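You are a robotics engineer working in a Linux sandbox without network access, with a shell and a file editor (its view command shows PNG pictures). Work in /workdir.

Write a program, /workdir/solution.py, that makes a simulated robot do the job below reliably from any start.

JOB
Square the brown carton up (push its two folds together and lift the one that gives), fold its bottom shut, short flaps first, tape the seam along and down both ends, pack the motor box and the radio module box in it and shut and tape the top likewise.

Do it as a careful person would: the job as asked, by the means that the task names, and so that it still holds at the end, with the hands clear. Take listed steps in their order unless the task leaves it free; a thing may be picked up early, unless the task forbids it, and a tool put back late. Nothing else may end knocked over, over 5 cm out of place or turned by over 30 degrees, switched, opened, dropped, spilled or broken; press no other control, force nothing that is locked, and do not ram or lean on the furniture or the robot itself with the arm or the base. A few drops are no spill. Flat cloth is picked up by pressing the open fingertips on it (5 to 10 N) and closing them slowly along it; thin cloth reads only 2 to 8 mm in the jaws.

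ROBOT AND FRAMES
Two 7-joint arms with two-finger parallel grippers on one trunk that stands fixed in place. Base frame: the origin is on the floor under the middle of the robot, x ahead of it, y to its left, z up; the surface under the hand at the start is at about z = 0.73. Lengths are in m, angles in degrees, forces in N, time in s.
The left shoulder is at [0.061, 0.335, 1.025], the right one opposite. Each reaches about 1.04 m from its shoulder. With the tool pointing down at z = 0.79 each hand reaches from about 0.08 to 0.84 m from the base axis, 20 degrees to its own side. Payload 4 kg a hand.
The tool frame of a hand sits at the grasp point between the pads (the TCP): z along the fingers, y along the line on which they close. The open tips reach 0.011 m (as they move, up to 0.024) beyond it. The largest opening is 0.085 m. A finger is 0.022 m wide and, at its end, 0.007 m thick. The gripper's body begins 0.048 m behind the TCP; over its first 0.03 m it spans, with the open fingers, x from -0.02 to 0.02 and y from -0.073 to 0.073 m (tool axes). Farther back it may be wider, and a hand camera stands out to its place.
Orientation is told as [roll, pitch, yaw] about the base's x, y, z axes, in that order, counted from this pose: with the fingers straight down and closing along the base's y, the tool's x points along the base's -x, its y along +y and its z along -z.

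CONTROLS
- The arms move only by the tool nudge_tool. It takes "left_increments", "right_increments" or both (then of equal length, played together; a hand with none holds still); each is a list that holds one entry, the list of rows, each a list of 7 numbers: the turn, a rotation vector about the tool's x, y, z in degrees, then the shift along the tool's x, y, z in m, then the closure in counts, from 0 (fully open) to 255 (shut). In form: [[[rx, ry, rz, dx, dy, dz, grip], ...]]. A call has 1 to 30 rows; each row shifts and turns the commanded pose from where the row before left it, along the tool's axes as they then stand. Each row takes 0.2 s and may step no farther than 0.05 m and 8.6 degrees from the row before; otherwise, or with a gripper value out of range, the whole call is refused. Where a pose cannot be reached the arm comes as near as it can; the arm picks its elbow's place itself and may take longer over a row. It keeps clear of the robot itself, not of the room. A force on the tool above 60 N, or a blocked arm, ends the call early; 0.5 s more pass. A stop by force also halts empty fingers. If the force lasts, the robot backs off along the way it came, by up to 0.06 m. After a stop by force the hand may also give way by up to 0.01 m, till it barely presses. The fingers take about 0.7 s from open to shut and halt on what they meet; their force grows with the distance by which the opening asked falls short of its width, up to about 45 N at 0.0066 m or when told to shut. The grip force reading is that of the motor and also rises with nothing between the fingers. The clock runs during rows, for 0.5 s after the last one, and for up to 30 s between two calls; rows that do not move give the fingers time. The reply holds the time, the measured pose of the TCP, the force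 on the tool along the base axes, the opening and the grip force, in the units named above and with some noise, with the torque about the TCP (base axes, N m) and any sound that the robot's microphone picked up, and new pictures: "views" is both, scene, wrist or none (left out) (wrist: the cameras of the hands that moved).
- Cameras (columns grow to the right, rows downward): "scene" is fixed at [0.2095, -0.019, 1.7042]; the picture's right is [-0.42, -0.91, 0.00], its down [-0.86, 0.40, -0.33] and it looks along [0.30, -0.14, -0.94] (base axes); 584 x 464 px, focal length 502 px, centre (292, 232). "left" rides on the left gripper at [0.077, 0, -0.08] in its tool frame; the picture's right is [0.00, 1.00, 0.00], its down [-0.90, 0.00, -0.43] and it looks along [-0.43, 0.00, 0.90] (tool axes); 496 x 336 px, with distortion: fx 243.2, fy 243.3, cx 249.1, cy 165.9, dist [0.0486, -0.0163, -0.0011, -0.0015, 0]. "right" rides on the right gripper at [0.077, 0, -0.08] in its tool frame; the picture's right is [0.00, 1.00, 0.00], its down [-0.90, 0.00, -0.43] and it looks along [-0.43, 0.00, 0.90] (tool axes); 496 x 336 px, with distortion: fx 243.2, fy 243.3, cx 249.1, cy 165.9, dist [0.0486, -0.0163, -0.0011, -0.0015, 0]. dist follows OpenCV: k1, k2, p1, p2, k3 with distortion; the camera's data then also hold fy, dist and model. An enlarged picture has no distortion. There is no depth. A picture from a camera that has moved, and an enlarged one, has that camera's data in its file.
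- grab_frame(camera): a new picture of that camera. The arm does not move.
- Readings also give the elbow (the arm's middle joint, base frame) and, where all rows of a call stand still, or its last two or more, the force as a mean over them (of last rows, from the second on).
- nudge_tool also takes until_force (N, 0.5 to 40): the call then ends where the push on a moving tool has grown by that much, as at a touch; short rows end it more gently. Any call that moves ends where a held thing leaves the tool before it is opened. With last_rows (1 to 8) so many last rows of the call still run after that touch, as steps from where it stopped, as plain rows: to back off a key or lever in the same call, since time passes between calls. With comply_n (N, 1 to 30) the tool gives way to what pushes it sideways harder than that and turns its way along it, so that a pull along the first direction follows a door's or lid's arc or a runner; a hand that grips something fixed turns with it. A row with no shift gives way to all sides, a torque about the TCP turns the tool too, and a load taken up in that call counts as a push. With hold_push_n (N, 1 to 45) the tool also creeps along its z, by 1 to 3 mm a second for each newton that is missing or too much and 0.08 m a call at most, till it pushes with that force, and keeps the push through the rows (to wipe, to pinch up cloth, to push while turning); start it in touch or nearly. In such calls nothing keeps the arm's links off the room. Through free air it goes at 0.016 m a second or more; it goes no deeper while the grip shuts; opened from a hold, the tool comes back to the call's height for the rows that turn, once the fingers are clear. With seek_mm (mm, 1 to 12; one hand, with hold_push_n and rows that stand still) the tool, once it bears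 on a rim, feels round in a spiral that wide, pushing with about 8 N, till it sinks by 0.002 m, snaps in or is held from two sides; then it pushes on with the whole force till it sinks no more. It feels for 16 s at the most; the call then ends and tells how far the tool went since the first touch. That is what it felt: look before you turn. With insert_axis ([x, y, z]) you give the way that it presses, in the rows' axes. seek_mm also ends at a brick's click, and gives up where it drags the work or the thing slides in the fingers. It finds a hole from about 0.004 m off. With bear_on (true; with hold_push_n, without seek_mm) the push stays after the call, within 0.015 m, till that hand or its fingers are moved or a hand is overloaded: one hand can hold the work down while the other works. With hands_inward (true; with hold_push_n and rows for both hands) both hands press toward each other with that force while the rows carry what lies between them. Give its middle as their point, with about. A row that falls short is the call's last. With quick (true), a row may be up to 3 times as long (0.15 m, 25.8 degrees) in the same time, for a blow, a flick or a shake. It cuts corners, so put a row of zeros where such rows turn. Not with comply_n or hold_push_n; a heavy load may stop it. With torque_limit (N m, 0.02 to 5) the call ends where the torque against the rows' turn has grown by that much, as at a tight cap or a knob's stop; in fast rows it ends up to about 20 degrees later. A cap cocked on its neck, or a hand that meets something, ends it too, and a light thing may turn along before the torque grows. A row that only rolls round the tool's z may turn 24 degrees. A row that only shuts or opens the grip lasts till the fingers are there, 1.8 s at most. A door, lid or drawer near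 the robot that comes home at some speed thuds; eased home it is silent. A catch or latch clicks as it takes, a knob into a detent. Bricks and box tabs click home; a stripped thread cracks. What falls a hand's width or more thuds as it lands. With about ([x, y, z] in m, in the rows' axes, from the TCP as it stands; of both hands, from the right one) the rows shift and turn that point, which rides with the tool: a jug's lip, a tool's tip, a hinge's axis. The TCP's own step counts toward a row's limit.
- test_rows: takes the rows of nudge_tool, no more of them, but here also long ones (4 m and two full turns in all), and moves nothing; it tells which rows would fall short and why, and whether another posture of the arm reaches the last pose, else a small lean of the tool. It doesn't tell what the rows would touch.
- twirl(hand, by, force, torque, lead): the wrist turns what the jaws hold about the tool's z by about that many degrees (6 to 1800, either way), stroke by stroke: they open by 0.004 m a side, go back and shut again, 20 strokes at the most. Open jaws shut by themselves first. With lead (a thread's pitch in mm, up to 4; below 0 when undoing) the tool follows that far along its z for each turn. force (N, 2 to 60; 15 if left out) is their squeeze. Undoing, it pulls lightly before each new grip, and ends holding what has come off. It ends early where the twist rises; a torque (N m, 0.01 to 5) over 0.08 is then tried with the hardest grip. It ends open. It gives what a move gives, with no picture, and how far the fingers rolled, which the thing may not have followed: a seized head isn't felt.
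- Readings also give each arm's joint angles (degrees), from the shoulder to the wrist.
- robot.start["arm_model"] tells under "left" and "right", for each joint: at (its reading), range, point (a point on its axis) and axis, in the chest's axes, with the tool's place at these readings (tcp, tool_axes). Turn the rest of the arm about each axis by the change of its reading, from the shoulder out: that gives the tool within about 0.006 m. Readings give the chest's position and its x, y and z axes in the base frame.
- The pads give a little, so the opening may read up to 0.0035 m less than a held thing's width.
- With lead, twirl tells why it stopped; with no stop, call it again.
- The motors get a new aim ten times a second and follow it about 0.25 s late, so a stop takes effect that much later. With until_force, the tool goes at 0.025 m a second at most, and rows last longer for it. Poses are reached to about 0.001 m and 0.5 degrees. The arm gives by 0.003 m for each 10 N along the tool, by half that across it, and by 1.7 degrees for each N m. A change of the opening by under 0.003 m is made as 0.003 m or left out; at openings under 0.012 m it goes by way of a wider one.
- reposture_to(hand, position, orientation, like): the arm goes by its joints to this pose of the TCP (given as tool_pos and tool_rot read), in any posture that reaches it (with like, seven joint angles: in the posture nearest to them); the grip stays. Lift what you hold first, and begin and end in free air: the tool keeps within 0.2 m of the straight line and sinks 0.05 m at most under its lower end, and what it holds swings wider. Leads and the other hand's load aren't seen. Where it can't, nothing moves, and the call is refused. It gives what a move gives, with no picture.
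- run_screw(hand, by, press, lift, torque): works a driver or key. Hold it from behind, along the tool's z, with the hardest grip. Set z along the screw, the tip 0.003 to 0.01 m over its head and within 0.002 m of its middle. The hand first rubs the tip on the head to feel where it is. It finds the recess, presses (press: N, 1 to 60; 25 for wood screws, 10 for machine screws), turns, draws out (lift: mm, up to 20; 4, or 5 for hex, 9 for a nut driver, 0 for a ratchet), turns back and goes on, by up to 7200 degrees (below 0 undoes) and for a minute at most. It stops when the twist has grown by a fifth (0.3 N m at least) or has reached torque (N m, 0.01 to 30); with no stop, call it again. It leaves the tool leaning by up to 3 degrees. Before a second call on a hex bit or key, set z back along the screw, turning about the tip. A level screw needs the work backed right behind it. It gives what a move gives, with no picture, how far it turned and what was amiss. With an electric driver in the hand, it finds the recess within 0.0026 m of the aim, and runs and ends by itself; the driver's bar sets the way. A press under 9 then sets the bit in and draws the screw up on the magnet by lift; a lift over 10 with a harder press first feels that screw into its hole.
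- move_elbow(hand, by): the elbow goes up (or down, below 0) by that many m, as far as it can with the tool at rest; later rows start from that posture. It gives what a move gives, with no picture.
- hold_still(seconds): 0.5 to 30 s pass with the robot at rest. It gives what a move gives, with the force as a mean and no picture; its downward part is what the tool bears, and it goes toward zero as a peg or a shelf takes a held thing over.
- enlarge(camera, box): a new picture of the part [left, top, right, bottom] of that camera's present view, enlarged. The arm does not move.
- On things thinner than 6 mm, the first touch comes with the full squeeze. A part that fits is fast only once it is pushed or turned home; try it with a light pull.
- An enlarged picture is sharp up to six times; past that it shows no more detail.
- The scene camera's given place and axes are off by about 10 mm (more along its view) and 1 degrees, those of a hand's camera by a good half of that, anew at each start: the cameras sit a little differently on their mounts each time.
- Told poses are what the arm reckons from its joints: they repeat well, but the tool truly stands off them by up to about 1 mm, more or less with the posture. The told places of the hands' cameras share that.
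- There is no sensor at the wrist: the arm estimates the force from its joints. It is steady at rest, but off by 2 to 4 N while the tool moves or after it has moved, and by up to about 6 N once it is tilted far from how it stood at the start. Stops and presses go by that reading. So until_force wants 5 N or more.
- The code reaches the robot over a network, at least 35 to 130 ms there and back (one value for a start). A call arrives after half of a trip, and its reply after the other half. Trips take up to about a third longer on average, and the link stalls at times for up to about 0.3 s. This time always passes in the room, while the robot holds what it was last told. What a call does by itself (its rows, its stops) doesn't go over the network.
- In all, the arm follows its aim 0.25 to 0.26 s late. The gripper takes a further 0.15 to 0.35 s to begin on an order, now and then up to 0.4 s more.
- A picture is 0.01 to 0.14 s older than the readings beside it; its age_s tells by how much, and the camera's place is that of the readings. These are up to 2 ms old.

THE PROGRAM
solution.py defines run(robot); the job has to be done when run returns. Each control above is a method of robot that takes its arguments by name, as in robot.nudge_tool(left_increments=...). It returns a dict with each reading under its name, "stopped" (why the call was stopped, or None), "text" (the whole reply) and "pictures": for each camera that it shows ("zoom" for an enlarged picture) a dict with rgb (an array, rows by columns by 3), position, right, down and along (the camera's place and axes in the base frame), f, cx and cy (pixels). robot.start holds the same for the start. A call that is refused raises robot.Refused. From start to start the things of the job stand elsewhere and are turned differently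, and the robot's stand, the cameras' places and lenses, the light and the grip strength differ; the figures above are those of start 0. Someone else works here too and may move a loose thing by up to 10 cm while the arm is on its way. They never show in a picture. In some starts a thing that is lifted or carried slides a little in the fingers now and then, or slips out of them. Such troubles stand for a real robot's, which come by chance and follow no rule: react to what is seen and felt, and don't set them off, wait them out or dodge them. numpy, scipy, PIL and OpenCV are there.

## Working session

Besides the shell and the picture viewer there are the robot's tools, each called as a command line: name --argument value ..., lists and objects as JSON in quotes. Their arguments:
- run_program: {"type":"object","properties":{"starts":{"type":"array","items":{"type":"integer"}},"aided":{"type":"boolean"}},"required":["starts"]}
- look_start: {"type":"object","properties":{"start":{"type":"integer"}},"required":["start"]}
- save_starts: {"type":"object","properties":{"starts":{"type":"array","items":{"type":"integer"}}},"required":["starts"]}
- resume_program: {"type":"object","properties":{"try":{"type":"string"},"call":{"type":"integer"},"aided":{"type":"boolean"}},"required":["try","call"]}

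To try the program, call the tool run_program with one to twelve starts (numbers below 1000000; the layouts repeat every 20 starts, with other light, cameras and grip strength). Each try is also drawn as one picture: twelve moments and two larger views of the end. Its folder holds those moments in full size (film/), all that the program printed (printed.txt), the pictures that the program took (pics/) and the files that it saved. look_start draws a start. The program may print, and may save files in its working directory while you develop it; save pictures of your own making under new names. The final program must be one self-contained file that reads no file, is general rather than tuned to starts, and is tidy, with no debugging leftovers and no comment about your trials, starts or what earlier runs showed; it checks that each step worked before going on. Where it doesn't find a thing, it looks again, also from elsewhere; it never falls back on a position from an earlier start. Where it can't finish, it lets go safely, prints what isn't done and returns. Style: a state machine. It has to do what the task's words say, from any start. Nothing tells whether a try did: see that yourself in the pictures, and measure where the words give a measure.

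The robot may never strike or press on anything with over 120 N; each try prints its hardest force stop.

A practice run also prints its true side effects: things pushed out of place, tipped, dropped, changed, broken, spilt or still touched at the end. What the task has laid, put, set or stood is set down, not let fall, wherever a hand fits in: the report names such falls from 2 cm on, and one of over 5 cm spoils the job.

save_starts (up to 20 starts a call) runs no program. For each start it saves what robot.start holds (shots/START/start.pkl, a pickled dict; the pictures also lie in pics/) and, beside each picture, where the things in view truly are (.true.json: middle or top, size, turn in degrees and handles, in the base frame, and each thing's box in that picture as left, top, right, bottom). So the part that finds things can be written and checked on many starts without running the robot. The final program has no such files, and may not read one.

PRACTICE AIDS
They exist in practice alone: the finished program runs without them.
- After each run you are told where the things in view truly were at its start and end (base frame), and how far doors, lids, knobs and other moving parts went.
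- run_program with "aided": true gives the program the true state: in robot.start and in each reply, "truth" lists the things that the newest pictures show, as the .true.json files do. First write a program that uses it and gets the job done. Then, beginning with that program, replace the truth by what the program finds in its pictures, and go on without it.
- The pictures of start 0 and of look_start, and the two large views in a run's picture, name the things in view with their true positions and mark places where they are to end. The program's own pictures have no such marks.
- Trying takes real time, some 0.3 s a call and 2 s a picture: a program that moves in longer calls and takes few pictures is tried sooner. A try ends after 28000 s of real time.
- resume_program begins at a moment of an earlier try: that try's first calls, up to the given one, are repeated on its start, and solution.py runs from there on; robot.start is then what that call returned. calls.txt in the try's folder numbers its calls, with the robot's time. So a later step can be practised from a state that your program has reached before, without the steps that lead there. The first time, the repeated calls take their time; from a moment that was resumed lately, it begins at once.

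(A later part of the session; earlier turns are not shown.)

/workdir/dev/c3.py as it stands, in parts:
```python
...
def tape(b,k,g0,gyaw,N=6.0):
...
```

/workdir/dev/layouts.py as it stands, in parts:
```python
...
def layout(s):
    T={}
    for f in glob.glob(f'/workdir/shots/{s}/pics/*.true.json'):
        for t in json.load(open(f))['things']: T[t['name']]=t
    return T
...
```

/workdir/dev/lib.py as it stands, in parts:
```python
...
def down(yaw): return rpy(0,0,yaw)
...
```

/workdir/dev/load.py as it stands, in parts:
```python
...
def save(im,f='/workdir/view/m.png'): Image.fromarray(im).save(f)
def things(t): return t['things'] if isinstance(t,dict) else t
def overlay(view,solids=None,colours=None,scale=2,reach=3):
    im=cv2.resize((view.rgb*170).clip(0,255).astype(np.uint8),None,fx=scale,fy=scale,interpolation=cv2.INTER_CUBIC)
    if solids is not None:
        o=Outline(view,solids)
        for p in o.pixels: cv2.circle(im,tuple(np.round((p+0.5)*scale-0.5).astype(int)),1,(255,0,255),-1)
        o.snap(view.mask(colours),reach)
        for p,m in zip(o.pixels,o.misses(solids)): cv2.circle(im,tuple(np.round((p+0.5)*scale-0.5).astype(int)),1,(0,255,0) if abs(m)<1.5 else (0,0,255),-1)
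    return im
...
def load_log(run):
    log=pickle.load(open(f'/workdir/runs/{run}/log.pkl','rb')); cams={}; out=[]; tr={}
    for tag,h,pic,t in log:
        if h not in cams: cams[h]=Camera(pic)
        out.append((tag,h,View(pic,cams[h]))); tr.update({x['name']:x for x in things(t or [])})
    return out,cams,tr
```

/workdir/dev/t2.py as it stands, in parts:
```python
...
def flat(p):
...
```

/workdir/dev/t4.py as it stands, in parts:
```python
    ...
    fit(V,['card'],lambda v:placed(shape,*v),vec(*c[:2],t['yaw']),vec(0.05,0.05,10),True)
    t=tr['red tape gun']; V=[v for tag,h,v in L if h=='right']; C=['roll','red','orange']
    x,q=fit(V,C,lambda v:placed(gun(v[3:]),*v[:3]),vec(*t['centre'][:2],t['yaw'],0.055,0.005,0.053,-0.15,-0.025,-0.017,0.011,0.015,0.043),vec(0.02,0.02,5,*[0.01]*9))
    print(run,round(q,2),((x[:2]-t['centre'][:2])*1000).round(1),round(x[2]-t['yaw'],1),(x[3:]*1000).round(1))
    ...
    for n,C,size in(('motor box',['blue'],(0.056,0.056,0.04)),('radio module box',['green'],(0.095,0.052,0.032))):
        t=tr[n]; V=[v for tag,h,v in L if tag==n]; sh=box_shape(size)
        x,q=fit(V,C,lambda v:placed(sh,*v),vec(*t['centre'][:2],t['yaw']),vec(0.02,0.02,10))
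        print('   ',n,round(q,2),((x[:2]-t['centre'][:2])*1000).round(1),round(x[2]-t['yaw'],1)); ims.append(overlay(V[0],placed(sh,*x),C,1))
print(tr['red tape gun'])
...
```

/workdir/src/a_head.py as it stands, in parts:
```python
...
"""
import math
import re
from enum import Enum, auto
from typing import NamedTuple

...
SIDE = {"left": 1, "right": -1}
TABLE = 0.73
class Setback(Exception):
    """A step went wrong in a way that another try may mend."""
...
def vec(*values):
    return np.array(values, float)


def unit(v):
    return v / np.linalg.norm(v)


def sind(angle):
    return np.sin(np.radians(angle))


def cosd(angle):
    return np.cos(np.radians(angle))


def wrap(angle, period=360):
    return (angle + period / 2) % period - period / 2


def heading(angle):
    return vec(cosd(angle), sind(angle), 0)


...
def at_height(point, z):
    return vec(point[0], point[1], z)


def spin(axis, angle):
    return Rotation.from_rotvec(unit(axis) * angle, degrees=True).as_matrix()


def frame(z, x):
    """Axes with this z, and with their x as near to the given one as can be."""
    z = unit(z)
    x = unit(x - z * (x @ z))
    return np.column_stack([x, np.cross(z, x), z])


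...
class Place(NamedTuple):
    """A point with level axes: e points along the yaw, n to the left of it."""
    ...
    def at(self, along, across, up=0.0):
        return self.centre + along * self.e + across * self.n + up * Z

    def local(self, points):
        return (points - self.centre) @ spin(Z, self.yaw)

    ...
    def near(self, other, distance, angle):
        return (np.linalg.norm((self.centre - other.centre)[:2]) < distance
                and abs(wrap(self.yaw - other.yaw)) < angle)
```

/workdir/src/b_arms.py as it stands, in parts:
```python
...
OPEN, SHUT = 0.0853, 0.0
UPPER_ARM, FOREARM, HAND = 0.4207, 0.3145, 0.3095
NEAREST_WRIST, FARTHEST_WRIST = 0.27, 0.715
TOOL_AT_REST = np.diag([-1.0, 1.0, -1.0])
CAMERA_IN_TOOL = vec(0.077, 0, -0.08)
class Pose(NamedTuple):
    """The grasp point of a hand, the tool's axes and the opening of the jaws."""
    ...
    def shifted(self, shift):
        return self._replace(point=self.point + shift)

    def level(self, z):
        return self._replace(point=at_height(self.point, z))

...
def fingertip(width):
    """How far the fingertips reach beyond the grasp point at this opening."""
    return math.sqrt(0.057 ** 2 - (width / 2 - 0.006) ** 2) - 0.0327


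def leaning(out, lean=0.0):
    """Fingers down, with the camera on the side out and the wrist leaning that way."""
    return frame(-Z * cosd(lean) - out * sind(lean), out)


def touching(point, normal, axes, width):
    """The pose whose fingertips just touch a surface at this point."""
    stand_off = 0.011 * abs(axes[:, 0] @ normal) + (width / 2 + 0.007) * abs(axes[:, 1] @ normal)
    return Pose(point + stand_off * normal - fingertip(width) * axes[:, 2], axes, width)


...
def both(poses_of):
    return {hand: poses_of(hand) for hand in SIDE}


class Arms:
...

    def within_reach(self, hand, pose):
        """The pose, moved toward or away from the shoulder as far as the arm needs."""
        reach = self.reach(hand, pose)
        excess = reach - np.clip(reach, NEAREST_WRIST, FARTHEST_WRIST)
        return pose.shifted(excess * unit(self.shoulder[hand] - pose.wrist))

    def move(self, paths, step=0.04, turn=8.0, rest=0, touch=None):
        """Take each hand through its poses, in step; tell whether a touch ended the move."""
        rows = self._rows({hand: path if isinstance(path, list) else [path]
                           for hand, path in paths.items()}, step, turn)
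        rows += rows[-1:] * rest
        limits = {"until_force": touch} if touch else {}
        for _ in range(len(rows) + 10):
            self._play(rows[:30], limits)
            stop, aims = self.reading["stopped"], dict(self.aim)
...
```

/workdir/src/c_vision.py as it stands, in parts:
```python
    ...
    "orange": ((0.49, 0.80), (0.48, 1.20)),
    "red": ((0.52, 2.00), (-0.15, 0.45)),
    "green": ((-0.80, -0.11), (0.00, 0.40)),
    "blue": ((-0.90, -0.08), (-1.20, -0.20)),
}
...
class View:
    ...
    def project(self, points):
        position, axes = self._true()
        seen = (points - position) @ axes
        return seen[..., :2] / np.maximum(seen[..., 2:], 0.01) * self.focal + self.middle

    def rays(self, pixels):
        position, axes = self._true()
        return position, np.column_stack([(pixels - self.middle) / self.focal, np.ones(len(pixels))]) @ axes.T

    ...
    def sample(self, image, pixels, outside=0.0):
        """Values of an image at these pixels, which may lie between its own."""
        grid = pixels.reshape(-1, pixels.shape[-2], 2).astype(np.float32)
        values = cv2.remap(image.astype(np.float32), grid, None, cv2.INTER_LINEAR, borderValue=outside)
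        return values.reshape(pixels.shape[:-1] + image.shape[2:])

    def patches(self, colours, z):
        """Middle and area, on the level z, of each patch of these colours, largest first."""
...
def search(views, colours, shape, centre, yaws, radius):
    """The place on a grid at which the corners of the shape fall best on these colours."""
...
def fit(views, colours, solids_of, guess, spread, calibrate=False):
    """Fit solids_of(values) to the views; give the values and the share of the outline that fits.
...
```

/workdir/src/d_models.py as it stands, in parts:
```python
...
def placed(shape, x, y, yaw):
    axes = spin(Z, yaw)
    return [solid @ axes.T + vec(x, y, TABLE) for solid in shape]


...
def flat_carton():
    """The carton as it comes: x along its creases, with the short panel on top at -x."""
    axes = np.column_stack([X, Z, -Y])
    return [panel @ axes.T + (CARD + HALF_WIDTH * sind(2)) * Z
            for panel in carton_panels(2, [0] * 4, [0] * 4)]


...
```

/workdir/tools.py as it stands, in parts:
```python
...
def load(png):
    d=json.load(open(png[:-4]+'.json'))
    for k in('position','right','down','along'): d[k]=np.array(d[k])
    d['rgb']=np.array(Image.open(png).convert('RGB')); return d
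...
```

View /workdir/view/m.png

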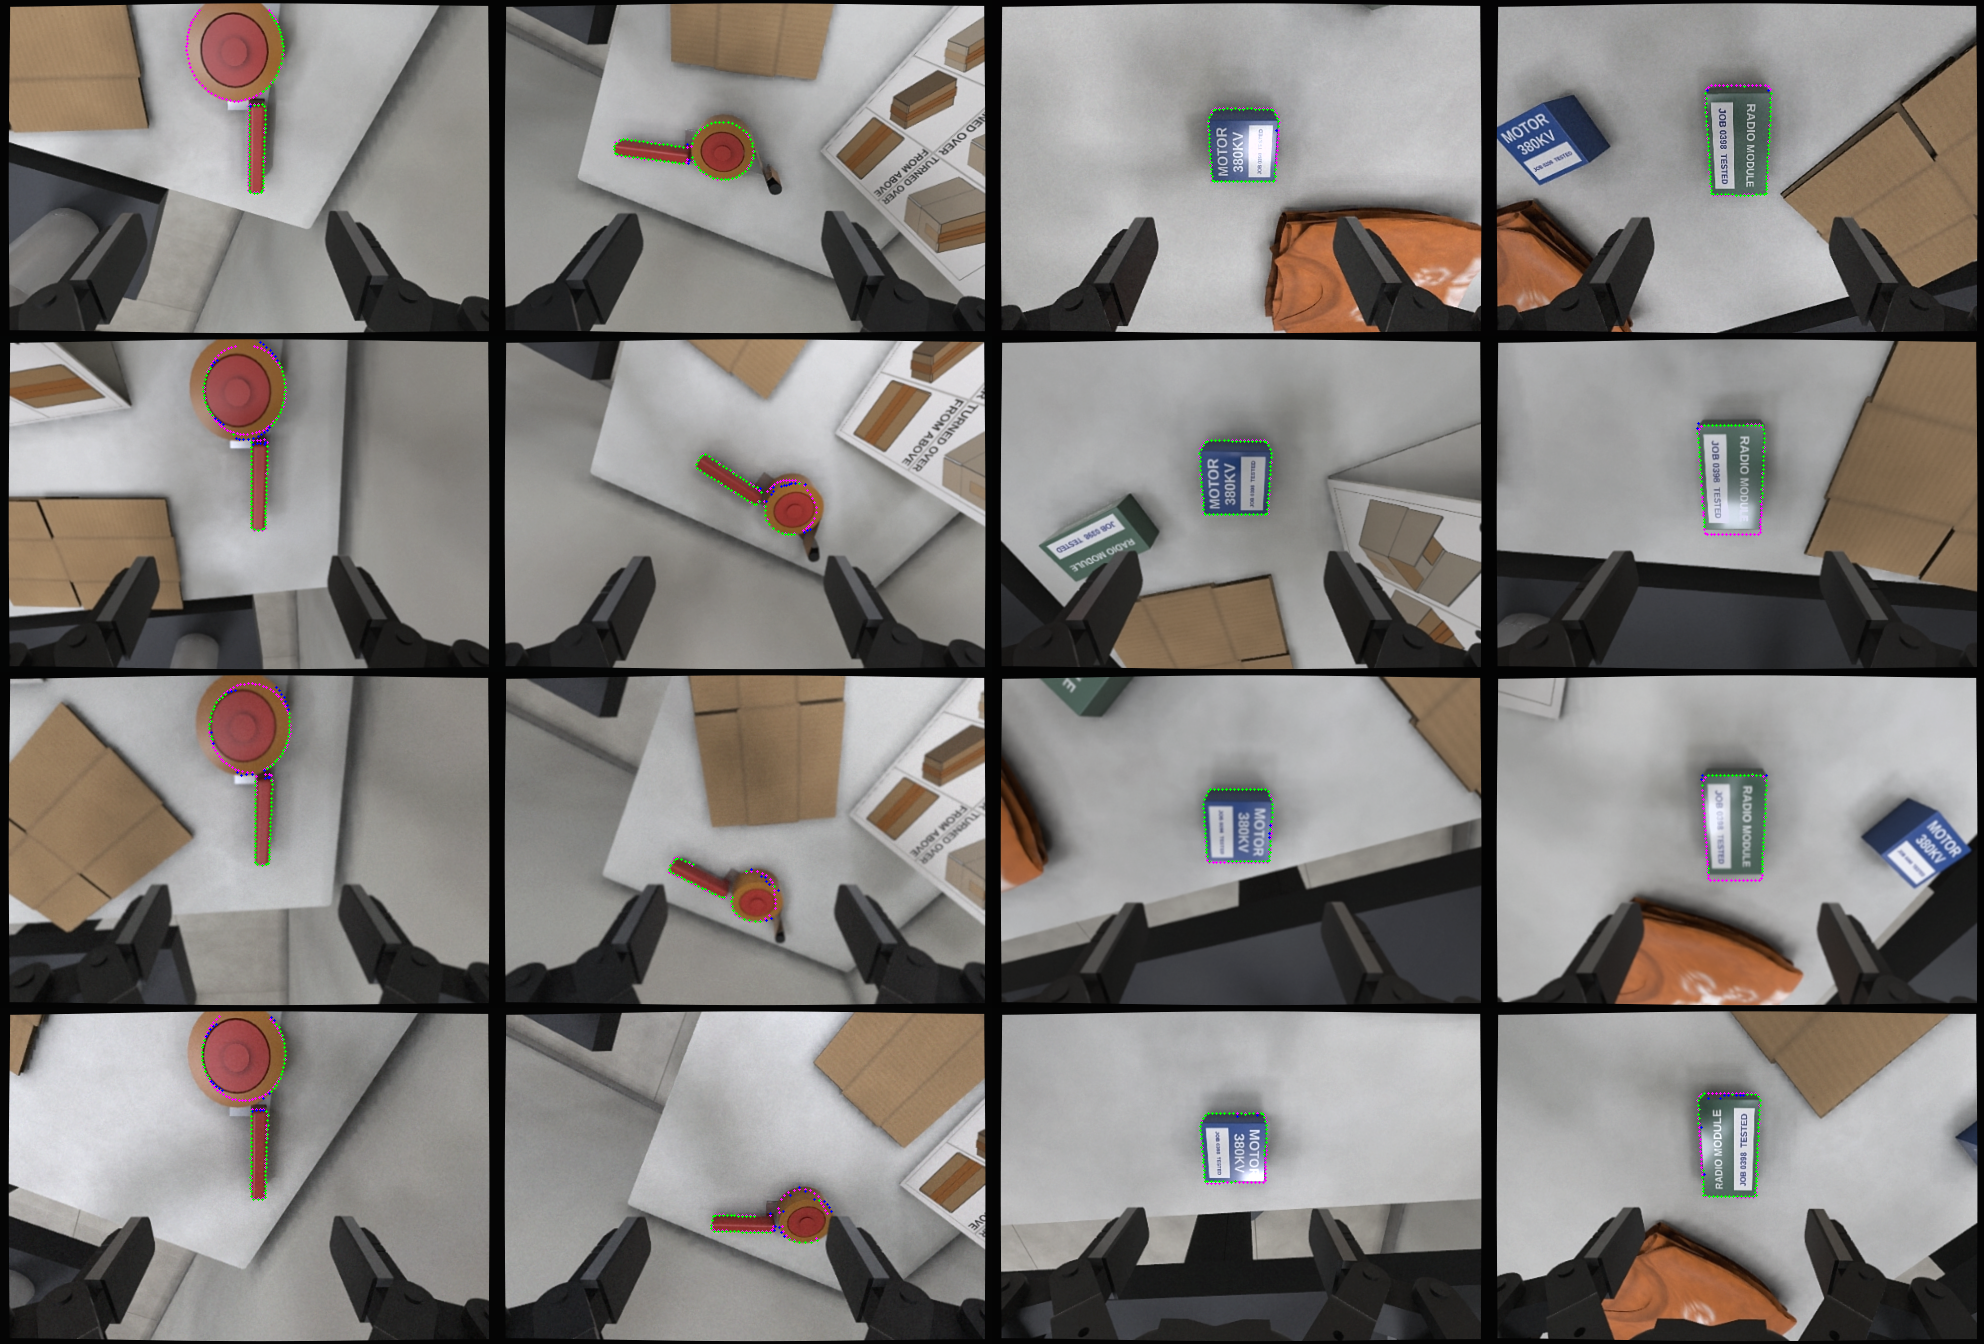

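```bash
cd /workdir; python3 - <<'E'
s=open('src/c_vision.py').read()
s=s.replace('"green": ((-0.80, -0.11), (0.00, 0.40))','"green": ((-0.80, -0.07), (-0.04, 0.40))').replace('"blue": ((-0.90, -0.08), (-1.20, -0.20))','"blue": ((-0.90, -0.04), (-1.20, -0.14))')
s=s.replace('"red": ((0.52, 2.00), (-0.15, 0.45))','"red": ((0.40, 2.00), (-0.15, 0.22))')
open('src/c_vision.py','w').write(s)
s=open('dev/t4.py').read()
s=s.replace("C=['roll','red','orange']","C=['red']").replace("0.055,0.005,0.053,-0.15","0.038,0.053,0.055,-0.15").replace("for tag,h,v in L if tag==n]","for tag,h,v in L if tag in(n,) or (tag=='cal' and h=='left')][-int(sys.argv[1]):]").replace("overlay(V[0],placed(sh,*x),C,1)","overlay(V[-1],placed(sh,*x),C,1)")
open('dev/t4.py','w').write(s)
E
python3 dev/t4.py 5 | grep box;python3 dev/t4.py 1 
cat > dev/t5.py <<'E'
exec(open('/workdir/dev/load.py').read())
exec(open('/workdir/dev/layouts.py').read().split('if __name__')[0])
import time
def landmarks(first,second):
    sift=cv2.SIFT_create(contrastThreshold=0.02)
    (k1,d1),(k2,d2)=[sift.detectAndCompute(cv2.resize((v.light*160).clip(0,255).astype(np.uint8),None,fx=1,fy=1),1-v.hidden) for v in(first,second)]
    pairs=[m for m,n in cv2.BFMatcher().knnMatch(d1,d2,k=2) if m.distance<0.8*n.distance]
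    (p1,r1),(p2,r2)=first.rays(np.array([k1[m.queryIdx].pt for m in pairs])),second.rays(np.array([k2[m.trainIdx].pt for m in pairs]))
    n=np.cross(r1,r2); nn=np.sum(n*n,axis=1)
    t=np.sum(np.cross(p2-p1,r2)*n,axis=1)/nn; gap=np.abs(n@(p2-p1))/np.sqrt(nn)
    return (p1+r1*t[:,None])[(gap<0.006)&(t>0.1)]
for run in '044_start1 045_start7 045_start8 045_start10 045_start12'.split():
    L,cams,tr=load_log(run); t=tr['brown carton']; c=vec(*t['centre'])+0.07*heading(t['yaw'])
    V=[v for tag,h,v in L if tag in('cal','survey')]; shape=flat_carton()
    fit(V,['card'],lambda v:placed(shape,*v),vec(*c[:2],t['yaw']),vec(0.05,0.05,10),True)
    t0=time.time()
    P=np.vstack([landmarks(*[v for tag,h,v in L if tag=='leaf' and h==hh]) for hh in SIDE])
    t=tr['carton leaflet']; pl=Place(at_height(t['centre'],TABLE),t['yaw']+90); Q=pl.local(P); Q=Q[(Q[:,2]>0.07)&(Q[:,2]<0.3)]
    d=Q[:,0]-0.51*Q[:,2]; ok=np.abs(d-np.median(d))<0.02
    print(run,len(P),len(Q),ok.sum(),np.percentile(d[ok],[10,50,90]),np.polyfit(Q[ok,1],d[ok],1),np.percentile(Q[ok,1],[0,2,98,100]),np.polyfit(Q[ok,2],Q[ok,0],1),time.time()-t0)
    xs=np.arange(0.1,0.5,0.004); ys=np.arange(-0.45,0.45,0.02); G=np.array([[(x,y,TABLE) for x in xs] for y in ys]); R=[]
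    for tag,h,v in L:
        if tag in('survey','cal'):
            px=v.project(G); l=np.log(v.sample(v.light,px,1)); l[v.sample(v.hidden,px,1)>0]=np.nan; R.append(np.abs(l[:,3:]-l[:,:-3]))
    R=np.vstack(R); prof=np.array([np.nanpercentile(np.r_[c,[0]*10],40) for c in R.T]); i=prof.argmax()
    print('   edge',xs[i]+0.006,prof[i],np.sort(prof)[-8],layout(int(run.split('start')[1])).get('folded orange t-shirt',{}).get('centre'))
E
python3 dev/t5.py
```

```text
    motor box 0.94 [-1.2 -0.9] -0.1
    radio module box 0.8 [-0.8 -0.6] 0.6
    motor box 0.9 [-0.2  0.3] -0.5
    radio module box 0.84 [ 0.  -0.6] 0.3
    motor box 0.85 [-1.7 -0.2] 0.1
    radio module box 0.82 [-1.1 -0.5] 0.3
    motor box 0.83 [1.5 0.6] 0.1
    radio module box 0.89 [1.4 0.3] -0.5
    motor box 0.98 [ 0.1 -0. ] -0.4
    radio module box 0.88 [0.1 0. ] -0.3
044_start1 0.95 [-0.2  3.4] -0.2 [  37.6   52.9   53.7 -152.1  -27.6  -20.    10.5   14.3   41.6]
    motor box 0.96 [-1.1 -1.2] -0.2
    radio module box 0.98 [ 0.8 -1.3] 0.6
045_start7 0.94 [0.7 2.7] 0.2 [  36.8   52.7   53.1 -152.5  -23.8  -20.1   10.1   14.4   41.4]
    motor box 1.0 [-0.3  0.3] -0.4
    radio module box 0.92 [-0.1 -0.7] 0.2
045_start8 0.92 [-0.5  2.2] -0.1 [  37.3   54.1   53.2 -152.1  -22.2  -21.    10.1   13.3   41. ]
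    motor box 1.0 [-0.8 -0.5] 0.0
    radio module box 0.86 [-0.9 -0.7] 0.5
045_start10 0.91 [-1.4  5.2] -0.1 [  36.9   51.9   53.  -153.1  -27.5  -20.6   10.     9.2   40.2]
    motor box 0.78 [ 1.3 -0. ] 0.7
    radio module box 0.9 [1.2 0.7] -0.4
045_start12 0.89 [-1.7  4.4] -0.0 [  36.9   53.7   55.  -152.3  -23.8  -20.4   10.2   14.2   41.5]
    motor box 1.0 [-0.   0.2] -0.5
    radio module box 1.0 [-0.8  0.6] -0.2
{'name': 'red tape gun', 'centre': [0.529, -0.369, 0.759], 'size': [0.307, 0.125, 0.058], 'yaw': 16.0, 'tilt': 0, 'foot_top_z': [0.73, 0.788], 'handles': [[0.444, -0.411, 0.759]]}
044_start1 251 216 209 [-0.0935 -0.0867 -0.0804] [ 0.0069 -0.0869] [-0.1899 -0.1815  0.2039  0.2165] [ 0.5782 -0.0978] 0.17624330520629883
   edge 0.18600000000000008 1.3211705207824709 0.1718759536743164 [0.393, 0.322, 0.74]
045_start7 288 272 262 [-0.0919 -0.0834 -0.081 ] [ 0.0117 -0.0855] [-0.204  -0.1886  0.1944  0.2039] [ 0.5728 -0.0977] 0.14602971076965332
   edge 0.18600000000000008 1.4217394828796392 0.1572126388549805 [0.393, 0.422, 0.74]
045_start8 207 178 171 [-0.0928 -0.0838 -0.0787] [-0.0072 -0.0844] [-0.1968 -0.1902  0.1942  0.2372] [ 0.5792 -0.0975] 0.13014864921569824
   edge 0.15400000000000005 0.598467755317688 0.07191855907440185 None
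045_start10 243 144 125 [-0.0959 -0.0902 -0.084 ] [-0.003 -0.09 ] [-0.1948 -0.1918  0.1968  0.2151] [ 0.576  -0.0992] 0.14003539085388184
   edge 0.29000000000000015 0.22335578799247743 0.013018430769443512 [0.493, 0.322, 0.74]
045_start12 172 123 117 [-0.0922 -0.0861 -0.0764] [ 0.0242 -0.0849] [-0.2288 -0.1934  0.2054  0.2154] [ 0.5728 -0.0952] 0.14754867553710938
   edge 0.29000000000000015 0.24137328267097474 0.016330868005752563 [0.493, 0.422, 0.74]
```

```bash
cd /workdir; ls runs/043_start0 runs/043_start0/film runs/045_start7; python3 - <<'E'
import pickle
s=pickle.load(open('shots/0/start.pkl','rb'))
print({k:v for k,v in s.items() if k not in('pictures','text','truth')})
E
```

```text
runs/043_start0:
calls.txt
film
film.png
pics
printed.txt
solution.py

runs/043_start0/film:
00_305s.png
01_331s.png
02_334s.png
03_361s.png
04_370s.png
05_400s.png
06_412s.png
07_430s.png
08_451s.png
09_469s.png
10_491s.png
11_536s.png

runs/045_start7:
calls.txt
film
film.png
log.pkl
pics
printed.txt
solution.py
{'stopped': None, 'time_s': 0.0, 'left_tool_pos': [0.4473, 0.1052, 1.0444], 'left_tool_rot': [0.0, 0.0, 0.0], 'left_ft_force': [0.0, 0.0, 0.0], 'left_moment': [0.0, 0.0, 0.0], 'left_grip_width': 0.0851, 'left_grasp_force': 0.0, 'left_joint angles': [8.4, 22.8, -32.3, 81.9, 12.1, 78.8, 139.0], 'left_elbow': [0.2189, 0.313, 1.4139], 'right_tool_pos': [0.4592, -0.2908, 1.0319], 'right_tool_rot': [0.0, 0.0, 0.0], 'right_ft_force': [0.0, 0.0, 0.0], 'right_moment': [0.0, 0.0, 0.0], 'right_grip_width': 0.0851, 'right_grasp_force': 0.1, 'right_joint angles': [-43.4, 38.3, -85.7, 91.6, 38.3, 86.0, 135.7], 'right_elbow': [0.238, -0.514, 1.359], 'chest position': [-0.0, -0.0001, 1.0248], 'chest axes': [[1.0, 0.0004, 0.0], [-0.0004, 1.0, 0.0], [0.0, 0.0, 1.0]], 'arm_model': {'left':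 {'at': [8.41, 22.8, -32.29, 81.93, 12.14, 78.76, 138.98], 'range': [[-175.0, 175.0], [-126.0, 126.0], [-175.0, 175.0], [2.0, 145.0], [-175.0, 175.0], [-117.0, 117.0], [-175.0, 175.0]], 'point': [[0.06, 0.33, -0.1284], [0.0608, 0.3353, 0.0], [0.1424, 0.3297, 0.1939], [0.2191, 0.3129, 0.3892], [0.3694, 0.1738, 0.3499], [0.4477, 0.1054, 0.3292], [0.4475, 0.1052, 0.1618]], 'axis': [[0.0, 0.0, -1.0], [0.1463, 0.9892, 0.0], [0.3834, -0.0567, 0.9219], [0.6108, 0.7642, -0.207], [0.7397, -0.6441, -0.1949], [0.6565, 0.7543, -0.0007], [-0.0005, -0.0005, -1.0]], 'slides': [False, False, False, False, False, False, False], 'tcp': [0.4474, 0.1052, 0.0197], 'tool_axes': [[-1.0, 0.0003, 0.0005], [0.0003, 1.0, -0.0005], [-0.0005, -0.0005, -1.0]]}, 'right': {'at': [-43.43, 38.26, -85.74, 91.64, 38.27, 86.03, 135.75], 'range': [[-175.0, 175.0], [-126.0, 126.0], [-175.0, 175.0], [2.0, 145.0], [-175.0, 175.0], [-117.0, 117.0], [-175.0, 175.0]], 'point': [[0.06, -0.33, -0.1284], [0.0563, -0.3339, 0.0], [0.1465, -0.4281, 0.1652], [0.2378, -0.5139, 0.3343], [0.3835, -0.365, 0.324], [0.4591, -0.2912, 0.3167], [0.4591, -0.291, 0.1493]], 'axis': [[0.0, 0.0, 1.0], [0.6875, 0.7262, 0.0], [-0.4497, 0.4257, -0.7852], [-0.5176, 0.5923, 0.6175], [-0.7147, -0.696, 0.0685], [-0.6977, 0.7164, -0.0005], [-0.0009, -0.0002, 1.0]], 'slides': [False, False, False, False, False, False, False], 'tcp': [0.4592, -0.291, 0.0072], 'tool_axes': [[-1.0, 0.0002, -0.0009], [0.0002, 1.0, 0.0002], [0.0009, 0.0002, -1.0]]}}}
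```

```bash
cd /workdir; python3 -c "
from PIL import Image
im=Image.open('runs/045_start7/film.png'); print(im.size); w,h=im.size; im.crop((0,int(h*0.55),w,h)).save('view/m.png')"
```

```text
(1280, 1000)
```

View /workdir/view/m.png

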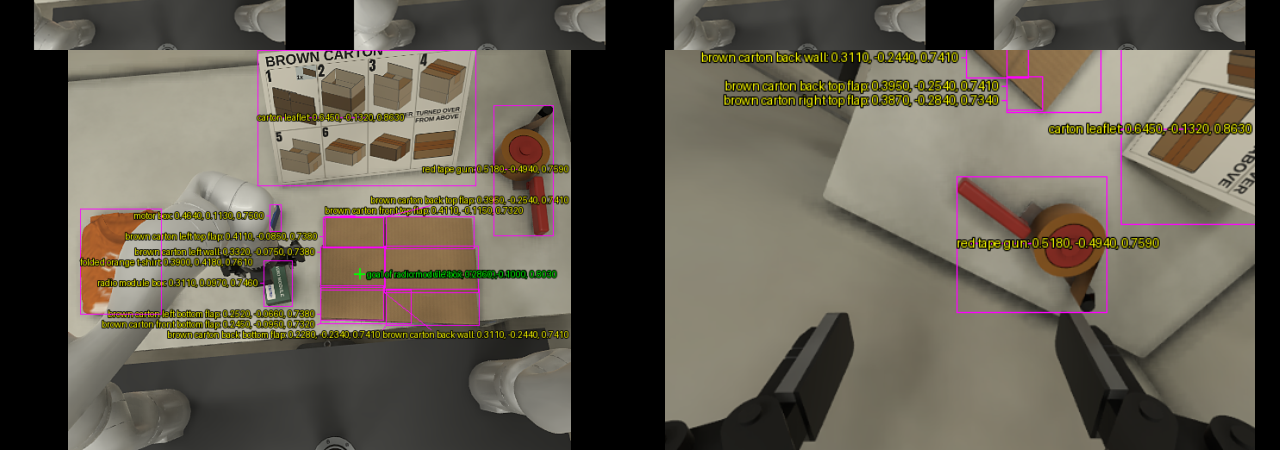

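```bash
cd /workdir; cat > src/d_models.py <<'E'
# --------------------------------------------------------------------------------- things

CARD = 0.0035
HALF_LENGTH, HALF_WIDTH, HALF_HEIGHT = 0.1, 0.07, 0.05
FLAP = 0.071
# From the middle of the carton's height to the creases of its long and short flaps.
LONG_CREASE, SHORT_CREASE = 0.0485, 0.0445
# Height of the carton's middle and of its upper end, upright and upside down.
MIDDLE = {True: HALF_HEIGHT, False: LONG_CREASE + FLAP}
TOP = {upright: TABLE + middle + HALF_HEIGHT for upright, middle in MIDDLE.items()}
BOXES = {"radio module box": ("green", (0.095, 0.052, 0.032)),
         "motor box": ("blue", (0.056, 0.056, 0.04))}
# The tape gun is gripped across its handle; its parts are given in the axes of that tool.
GUN_GRIP_HEIGHT, GUN_HANDLE_WIDTH = 0.029, 0.02
ROLL, ROLL_RADIUS = vec(0.083, -0.028, 0), 0.055
ROLLER, ROLLER_RADIUS = vec(0.1885, 0.0335, 0), 0.012
CORNER_SIGNS = np.array([(x, y, z) for x in (-1, 1) for y in (-1, 1) for z in (-1, 1)])


class Kind(NamedTuple):
    """A thing in one of its states: its colours, and its solids as they depend on some angles."""
    name: str
    colours: tuple
    shape: Callable
    angles: tuple = ()


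class Sighting(NamedTuple):
    kind: Kind
    place: Place
    angles: np.ndarray
    score: float

    @property
    def solids(self):
        return placed(self.kind.shape(*self.angles), self.place)


def block(middle, *half_edges):
    return middle + CORNER_SIGNS @ np.array(half_edges)


def placed(shape, place):
    axes = spin(Z, place.yaw)
    return [solid @ axes.T + place.centre for solid in shape]


def carton_panels(shear, upper=(0, 0, 0, 0), lower=0):
    """Walls and flaps around the z axis; upper and lower are the angles of the flaps.

    The walls come in the order right, far, left, near. A square carton has a shear of 90.
    """
    length, width = HALF_LENGTH * X, HALF_WIDTH * heading(shear)
    panels = []
    for index, (middle, half) in enumerate(((-width, length), (length, width),
                                            (width, -length), (-length, -width))):
        out = unit(vec(half[1], -half[0], 0))
        middle = middle + CARD / 2 * out
        crease = SHORT_CREASE if index % 2 else LONG_CREASE
        panels.append(block(middle, half, CARD / 2 * out, crease * Z))
        for up, angle in ((Z, upper[index]), (-Z, lower)):
            flap = FLAP / 2 * (up * cosd(angle) - out * sind(angle))
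            panels.append(block(middle + crease * up + flap, half - CARD * unit(half), flap,
                                CARD / 2 * (out * cosd(angle) + up * sind(angle))))
    return panels


def flat_shape():
    """The carton as it comes: x from fold to fold, with the short panel on top at -x."""
    axes = np.column_stack([X, Z, -Y])
    return [panel @ axes.T + (CARD + HALF_WIDTH * sind(2)) * Z for panel in carton_panels(2)]


def tube_shape(shear):
    """The opened carton on a short wall, with x along the tube; at a low shear it leans to +y."""
    axes = np.column_stack([Z, Y, -X]) @ spin(Z, 90 - shear)
    return [panel @ axes.T + (CARD + HALF_LENGTH * sind(shear)) * Z for panel in carton_panels(shear)]


def standing(upright, long_flaps, short_flaps):
    """The carton on its shut bottom, or upside down on the edges of its open top flaps."""
    def shape(*flaps):
        return [panel + MIDDLE[upright] * Z for panel in carton_panels(90, flaps, 90 * upright)]
    return Kind("upright carton" if upright else "upturned carton", ("card", "tape"), shape,
                (long_flaps, short_flaps) * 2)


def gun_shape():
    """The red parts of the tape gun: the hub of its roll and its handle."""
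    hub = np.array([vec(ROLL[0], -ROLL[1], 0.0535) + 0.037 * heading(angle)
                    for angle in range(0, 360, 15)])
    return [hub, block(vec(-0.0415, 0, 0.028), 0.0635 * X, GUN_HANDLE_WIDTH / 2 * Y, 0.0135 * Z)]


def box_kinds(name):
    """The box on each of its faces, with its longer side along x."""
    colour, (length, width, height) = BOXES[name]
    sizes = dict.fromkeys([(length, width, height), (length, height, width), (width, height, length)])
    return [Kind(name, (colour,), lambda size=size: [block(size[2] / 2 * Z, *np.diag(size) / 2)])
            for size in sizes]


FLAT = Kind("flat carton", ("card",), flat_shape)
TUBE = Kind("opened carton", ("card",), tube_shape, (90,))
GUN = Kind("tape gun", ("red",), gun_shape)


def refine(views, kind, place, calibrate=False):
    """The sighting that fits the views best, starting from this place."""
    def place_of(values):
        return Place(vec(values[0], values[1], place.centre[2]), values[2])

    values, score = fit(views, kind.colours,
                        lambda values: placed(kind.shape(*values[3:]), place_of(values)),
                        vec(*place.centre[:2], place.yaw, *kind.angles),
                        vec(0.03, 0.03, 10, *[8] * len(kind.angles)), calibrate)
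    return Sighting(kind, place_of(values), values[3:], score)


def discover(views, kind, centre, radius, calibrate=False):
    """The best sighting at any yaw within this radius."""
    place = search(views, kind.colours, kind.shape(*kind.angles), centre, range(-180, 180, 6), radius)
    return refine(views, kind, place, calibrate)


def flat_by_slits(views, place):
    """Of the two yaws at which a flat carton fits, the one at which its slits look darkest."""
    def brightness(place):
        slits = np.array([[place.at(along, side * across, 0.011) for side in (1, -1)
                           for across in np.linspace(0.06, 0.11, 8)]
                          for along in np.arange(-0.045, -0.015, 0.001)])
        return sum(view.sample(view.light, view.project(slits), 1).mean(axis=1).min() for view in views)
    return min((place, place._replace(yaw=wrap(place.yaw + 180))), key=brightness)


E
cat > src/e_poses.py <<'E'
# ---------------------------------------------------------------------------------- poses

def pressing_poses(flat, height):
    """Closed fingertips on the flat carton, far enough apart to steer it."""
    return both(lambda hand: touching(flat.at(-SIDE[hand] * 0.09, 0, 0.011 + height), Z,
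                                      leaning(heading(SIDE[hand] * 60), 8), SHUT))


def squaring_poses(flat, angle, back=0.0):
    """The right hand bars one fold; the left one straddles the other, raised by this angle."""
    squeeze = np.interp(angle, [0, 1, 2, 6, 10, 20, 30, 50, 70], [2, 14, 20, 20, 14, 8, 5, 3, 2])
    squeeze = squeeze / 1000 - back

    lean, width, wall = 20, 0.04, 2 * HALF_LENGTH
    fold = flat.at(0.03 - wall * cosd(angle) - CARD * sind(angle), 0,
                   CARD + wall * sind(angle) - CARD * cosd(angle) * (angle > 0))
    height = (TABLE + wall * sind(angle) - width * sind(lean)
              + np.interp(angle, [0, 10, 45, 80, 110], [0.0175, 0.015, 0.005, 0.003, 0.005]))
    under = max(0, fold[2] - height) * min(sind(lean) / cosd(lean), cosd(angle) / sind(max(angle, 1)))
    axes = frame(-Z * cosd(lean) + flat.e * sind(lean), flat.n)
    lifter = (at_height(fold + (under + squeeze) * flat.e, height) - fingertip(width) * axes[:, 2]
              + width / 2 * (flat.e * cosd(lean) + Z * sind(lean)))

    bar_lean, bar_width = np.interp(angle, [40, 85], [0, 24]), 0.0485
    rise = 0.002 + 0.022 * sind(bar_lean)
    along = 0.17 + CARD * angle / 90 - squeeze - (angle > 40) * (rise - CARD) * cosd(angle) / sind(max(angle, 30))
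    bar_axes = leaning(flat.e, bar_lean)
    bar = flat.at(along, 0, rise) + 0.011 * bar_axes[:, 0] - fingertip(bar_width) * bar_axes[:, 2]
    return {"left": Pose(lifter, axes, width), "right": Pose(bar, bar_axes, bar_width)}


def pinching_poses(place, angle, gap):
    """Closed fingertips against both long walls, turned by this angle about the line between them."""
    camera_side = spin(place.n, angle) @ place.e

    def pose(hand):
        out = SIDE[hand] * place.n
        axes = spin(camera_side, SIDE[hand] * 24 * cosd(angle)) @ frame(-out, camera_side)
        return touching(place.centre + (HALF_WIDTH + CARD + gap) * out, out, axes, SHUT)
    return both(pose)


def on_flap(hinge, out, angle, radius):
    """A point on the outer face of a flap that is folded by this angle, and the normal there."""
    normal = out * cosd(angle) + Z * sind(angle)
    return hinge + radius * (Z * cosd(angle) - out * sind(angle)) + 0.002 * normal, normal


def short_flap_pose(top, hand, angle):
    """The left hand folds the far flap, the right hand the near one."""
    out = SIDE[hand] * top.e
    axes = (spin(out, -np.interp(angle, [0, 70, 130], [22, 8, 4]))
            @ leaning(out, np.interp(angle, [60, 125], [14, 8])))
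    radius = np.interp(angle, [60, 125], [0.05, 0.045])
    return touching(*on_flap(top.at(SIDE[hand] * 0.102, 0, -0.0055), out, angle, radius), axes, SHUT)


def long_flap_pose(top, hand, angle):
    out = SIDE[hand] * top.n
    radius = np.interp(angle, [0, 45, 80], [0.064, 0.046, 0.042])
    return touching(*on_flap(top.at(0, SIDE[hand] * 0.072, -0.0015), out, angle, radius),
                    leaning(out, 30), OPEN)


def keeping_pose(top, height):
    """One finger on each short flap."""
    return touching(top.at(0, 0.03, height), Z, leaning(top.n), OPEN)


def straddling_pose(top, height):
    """One finger on each long flap, at the near end of the seam."""
    return touching(top.at(-0.075, 0, height), Z, frame(-Z * cosd(10) + top.e * sind(10), top.e), 0.06)


def steadying_pose(top, height, across=0.053):
    """Both fingers on the left long flap, clear of the tape."""
    return touching(top.at(0.02, across, height), Z, leaning(top.n, 30), OPEN)


def gun_pose(top, along, up, slope, across=0.0):
    """The gun's roller at this point, with its handle rising toward the robot by the slope."""
    axes = frame(top.n, top.e * cosd(slope) - Z * sind(slope))
    return Pose(top.at(along, across, up) - axes @ ROLLER, axes, SHUT)


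def rolling_pose(top, along, up, facing, slope, force):
    """The aim that presses the roller on a point of the carton with this force, as the arm gives."""
    normal = top.e * cosd(facing) + Z * sind(facing)
    pose = gun_pose(top, along, up, slope).shifted(ROLLER_RADIUS * normal)
    swing = np.cross(top.n, pose.axes @ ROLLER)
    return pose.shifted(-force * (vec(0.0011, 0.0011, 0.0005) * normal + 0.05 * (swing @ normal) * swing))


def paths_of(poses):
    """From a list of poses for both hands to a list for each hand."""
    return {hand: [entry[hand] for entry in poses] for hand in poses[0]}


E
cat > src/f_bench.py <<'E'
# ---------------------------------------------------------------------------------- bench

LEAFLET_HALF_WIDTH, LEAFLET_HEIGHT, LEAFLET_LEAN = 0.21, 0.265, 30
CLOTH_HEIGHT = 0.045
END_WALL = HALF_LENGTH + 0.004
TAPE_LEG = 0.058
FAR_SLOPE, NEAR_SLOPE = 92, 32
# Balls (x, y, z, radius) that cover a hand and the gun in it, in the tool's axes.
HAND_BALLS = np.array([(0, 0, 0, 0.03), (0, 0.05, -0.06, 0.025), (0, -0.05, -0.06, 0.025),
                       (0.077, 0, -0.08, 0.03), (0, 0, -0.13, 0.046), (0, 0, -HAND, 0.06)])
GUN_BALLS = np.array([(*ROLL, ROLL_RADIUS + 0.005), (*ROLLER, 0.03)])


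def balls_of(pose, balls=HAND_BALLS):
    return np.column_stack([pose.point + balls[:, :3] @ pose.axes.T, balls[:, 3]])


def landmarks(views):
    """Points in space that show in two of the views."""
    sift, points = cv2.SIFT_create(contrastThreshold=0.02), [np.zeros((0, 3))]
    marks = [sift.detectAndCompute((160 * view.light).clip(0, 255).astype(np.uint8), 1 - view.hidden)
             for view in views]
    for first, second in itertools.combinations(range(len(views)), 2):
        if min(len(marks[first][0]), len(marks[second][0])) < 10:
            continue
        matches = [best for best, other in cv2.BFMatcher().knnMatch(marks[first][1], marks[second][1], k=2)
                   if best.distance < 0.75 * other.distance]
        if len(matches) < 4:
            continue
        eye, rays = views[first].rays(np.array([marks[first][0][m.queryIdx].pt for m in matches]))
        other_eye, others = views[second].rays(np.array([marks[second][0][m.trainIdx].pt for m in matches]))
        normals = np.cross(rays, others)
        parallax = np.linalg.norm(normals, axis=1) + 1e-9
        depth = np.sum(np.cross(other_eye - eye, others) * normals, axis=1) / parallax ** 2
        meeting = (np.abs(normals @ (other_eye - eye)) < 0.004 * parallax) & (parallax > 0.2) & (depth > 0.1)
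        points.append((eye + rays * depth[:, None])[meeting])
    return np.vstack(points)


class Bench:
    """What stands in the way on the table, and the places that this leaves for the work."""

    def __init__(self, views, shoulders, carton):
        self.shoulders = shoulders
        self.edge = self._find_edge(views)
        self.leaflet, self.leaflet_half_width = self._find_leaflet(views)
        rims = [patch.rim for view in views for patch in view.patches(("orange",), TABLE + 0.03)
                if patch.area > 0.006 and patch.middle[1] > carton.centre[1] + 0.2]
        self.cloth = np.percentile(np.vstack(rims), [2, 98], axis=0) if rims else None
        self.flat_place = self._plan_flat_place()
        self._wrists, self._balls = self._work_envelope()
        self.site = max((Place(vec(x, y, TABLE), yaw) for x in np.arange(0.3, 0.6, 0.01)
                         for y in np.arange(-0.2, 0.25, 0.02) for yaw in (10, 15, 20, 25)),
                        key=lambda site: min(self.margin(site), 0.04) - 0.0003 * abs(site.yaw - 17)
                        - 0.03 * np.linalg.norm(site.centre - self.flat_place.centre))

    @staticmethod
    def _find_edge(views):
        """The x at which the brightness jumps in all views: the table's front edge."""
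        xs = np.arange(0.12, 0.45, 0.004)
        grid = np.array([[(x, y, TABLE) for x in xs] for y in np.arange(-0.45, 0.45, 0.02)])
        jumps = []
        for view in views:
            pixels = view.project(grid)
            light = np.log(view.sample(view.light, pixels, 1))
            light[view.sample(view.hidden, pixels, 1) > 0] = np.nan
            jumps.append(np.abs(light[:, 3:] - light[:, :-3]))
        jumps = np.vstack(jumps + [np.zeros((10, len(xs) - 3))])
        return xs[np.nanpercentile(jumps, 35, axis=0).argmax()] + 0.006

    @staticmethod
    def _find_leaflet(views):
        """The middle of the foot of the leaflet that leans back behind the work, and its half width."""
        points = landmarks(views)
        height = points[:, 2] - TABLE
        feet = (points - np.outer(height, X * sind(LEAFLET_LEAN) / cosd(LEAFLET_LEAN) + Z))[
            (height > 0.06) & (height < LEAFLET_HEIGHT) & (points[:, 0] > 0.45)]

        def on_line(place):
            return np.abs(place.local(feet)[:, 0]) < 0.01

        line = max((Place(vec(x, 0, TABLE), yaw) for x in np.arange(0.45, 0.95, 0.005)
                    for yaw in range(-20, 21, 2)), key=lambda place: on_line(place).sum())
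        along, across, _ = line.local(feet[on_line(line)]).T
        if len(across) < 40:
            raise Setback("the leaflet was not found")
        right, left = np.percentile(across, [1, 99])
        unseen = max(0, 2 * LEAFLET_HALF_WIDTH - 0.03 - (left - right))
        return Place(line.at(np.median(along), (left + right) / 2), line.yaw), LEAFLET_HALF_WIDTH + unseen / 2

    def clearance(self, balls):
        """The least distance of these balls from the leaflet and the cloth."""
        along, across, up = self.leaflet.local(balls[:, :3]).T
        distance = np.max([up * sind(LEAFLET_LEAN) - along * cosd(LEAFLET_LEAN), up - LEAFLET_HEIGHT,
                           np.abs(across) - self.leaflet_half_width], axis=0)
        if self.cloth is not None:
            beside = np.maximum(self.cloth[0] - balls[:, :2], balls[:, :2] - self.cloth[1]).max(axis=1)
            distance = np.minimum(distance, np.maximum(beside, up - CLOTH_HEIGHT))
        return np.min(distance - balls[:, 3])

    def drawn_back(self, place, points, gap):
        """The place, moved toward the robot until these points of it clear what stands behind."""
        for _ in range(40):
            balls = np.column_stack([placed([points], place)[0], np.zeros(len(points))])
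            if self.clearance(balls) > gap:
                break
            place = place._replace(centre=place.centre - 0.005 * X)
        return place

    def _plan_flat_place(self):
        y = 0.1 if self.cloth is None else min(0.1, self.cloth[0, 1] - 0.26)
        rim = np.array([(along, 0.12, 0) for along in np.linspace(-0.17, 0.17, 9)])
        return self.drawn_back(Place(vec(max(0.46, self.edge + 0.15), y, TABLE), -90), rim, 0.025)

    def _work_envelope(self):
        """Wrists and balls of the poses that limit where the standing carton can be worked on."""
        wrists, balls = both(lambda hand: []), []
        for upright, height in TOP.items():
            top = Place(height * Z, 0)
            gun = [gun_pose(top, 0.135, 0.08, FAR_SLOPE), gun_pose(top, 0.128, -TAPE_LEG, FAR_SLOPE),
                   gun_pose(top, -0.125, -TAPE_LEG, NEAR_SLOPE), gun_pose(top, -0.125, 0, NEAR_SLOPE)]
            pinch = paths_of([pinching_poses(Place(0.82 * Z, 0), 0, 0.03),
                              pinching_poses(Place(0.89 * Z, 0), 90, 0.0)])
            poses = {"left": pinch["left"] + [short_flap_pose(top, "left", -25).shifted(0.04 * Z)],
                     "right": pinch["right"] + gun}
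            for hand in SIDE:
                wrists[hand] += [pose.wrist for pose in poses[hand]]
                balls += [balls_of(pose) for pose in poses[hand]]
            balls += [balls_of(pose, GUN_BALLS) for pose in gun]
        return both(lambda hand: np.array(wrists[hand])), np.vstack(balls)

    def margin(self, site):
        """By how much the work on a carton at this place stays within reach and clear of things."""
        ground = site.level(0)
        reach = np.concatenate([np.linalg.norm(placed([self._wrists[hand]], ground)[0] - self.shoulders[hand],
                                               axis=1) for hand in SIDE])
        balls = np.column_stack([placed([self._balls[:, :3]], ground)[0], self._balls[:, 3]])
        near_corner = min(site.at(-END_WALL, side * HALF_WIDTH)[0] for side in (1, -1))
        return min(reach.min() - 0.245, 0.728 - reach.max(), self.clearance(balls),
                   near_corner - self.edge + 0.005)

    def parking_spot(self, taken):
        """A free place for a box, to the left of the work and near the left shoulder."""
        def free(point):
            return (self.clearance(np.array([(*point, 0.07)])) > 0
                    and all(np.linalg.norm((point - other)[:2]) > 0.115 for other in taken))
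        spots = [vec(x, y, TABLE) for x in np.arange(self.edge + 0.1, 0.8, 0.01)
                 for y in self.flat_place.centre[1] + np.arange(0.3, 0.5, 0.01)]
        return Place(min(filter(free, spots), key=lambda point: np.linalg.norm(point - self.shoulders["left"])), 0)


E
python3 - <<'E'
s=open('/workdir/src/a_head.py').read()
s=s.replace("import math\n","import itertools\nimport math\n").replace("from typing import NamedTuple","from typing import Callable, NamedTuple")
open('/workdir/src/a_head.py','w').write(s)
s=open('/workdir/src/b_arms.py').read()
old=s[s.index("    def within_reach"):s.index("    def move(")]
new='''    def within_reach(self, hand, pose):
        """The pose, moved until the arm neither stretches nor stands its upper arm on end."""
        wrist = pose.wrist - self.shoulder[hand]
        elbow_out, elbow_up = UPPER_ARM * sind(LEAST_LEAN), UPPER_ARM * cosd(LEAST_LEAN)
        least = elbow_out + math.sqrt(max(0, FOREARM ** 2 - (wrist[2] - elbow_up) ** 2))
        moved = at_height(wrist * max(1, least / np.linalg.norm(wrist[:2])), wrist[2])
        moved = unit(moved) * np.clip(np.linalg.norm(moved), NEAREST_WRIST, FARTHEST_WRIST)
        return pose.shifted(moved - wrist)

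'''
s=s.replace(old,new).replace("NEAREST_WRIST, FARTHEST_WRIST = 0.27, 0.715\n","NEAREST_WRIST, FARTHEST_WRIST, LEAST_LEAN = 0.27, 0.715, 12\n")
open('/workdir/src/b_arms.py','w').write(s)
E
cat > dev/t6.py <<'E'
exec(open('/workdir/dev/load.py').read())
exec(open('/workdir/dev/layouts.py').read().split('if __name__')[0])
import time
sh={'left':vec(0.06,0.335,1.025),'right':vec(0.06,-0.335,1.025)}
for run in '044_start1 045_start7 045_start8 045_start10 045_start12'.split():
    L,cams,tr=load_log(run); t=tr['brown carton']; c=vec(*t['centre'])+0.07*heading(t['yaw']); t0=time.time()
    V=[v for tag,h,v in L if tag in('survey',)]
    P=[p for v in V for p in v.patches(FLAT.colours,TABLE) if p.area>0.015]
    m=np.average([p.middle for p in P],axis=0,weights=[p.area**2 for p in P])
    s=discover(V,FLAT,m,0.12); pl=flat_by_slits(V,s.place); t1=time.time()
    V=[v for tag,h,v in L if tag in('cal','survey')]
    s2=refine(V,FLAT,pl,True); t2=time.time()
    print(run,(m-c).round(3),(pl.centre-c).round(3),round(pl.yaw-t['yaw'],1),round(s.score,2),round(s2.score,2),'times',round(t1-t0,1),round(t2-t1,1))
    b=Bench(V,sh,s2.place); t=tr['carton leaflet']; f=Place(at_height(t['centre'],TABLE),t['yaw']+90)
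    print('   edge',b.edge,'leaf',f.local(b.leaflet.centre),b.leaflet.yaw-f.yaw,b.leaflet_half_width,'cloth',b.cloth.ravel(),tr['folded orange t-shirt']['centre'],round(time.time()-t2,1))
    p=b.parking_spot([]).centre
    print('   flat',b.flat_place.centre,'site',b.site,b.margin(b.site),'park',p,b.parking_spot([p]).centre)
E
python3 dev/t6.py
```

```text
044_start1 [ 0.036 -0.034 -0.002] [-0.006 -0.006 -0.002] 1.0 0.36 0.95 times 1.5 1.0Traceback (most recent call last):
  File "/workdir/dev/t6.py", line 14, in <module>
    b=Bench(V,sh,s2.place); t=tr['carton leaflet']; f=Place(at_height(t['centre'],TABLE),t['yaw']+90)
  File "/workdir/src/f_bench.py", line 46, in __init__
    self.leaflet, self.leaflet_half_width = self._find_leaflet(views)
                                            ~~~~~~~~~~~~~~~~~~^^^^^^^
  File "/workdir/src/f_bench.py", line 86, in _find_leaflet
    raise Setback("the leaflet was not found")
Setback: the leaflet was not found
```

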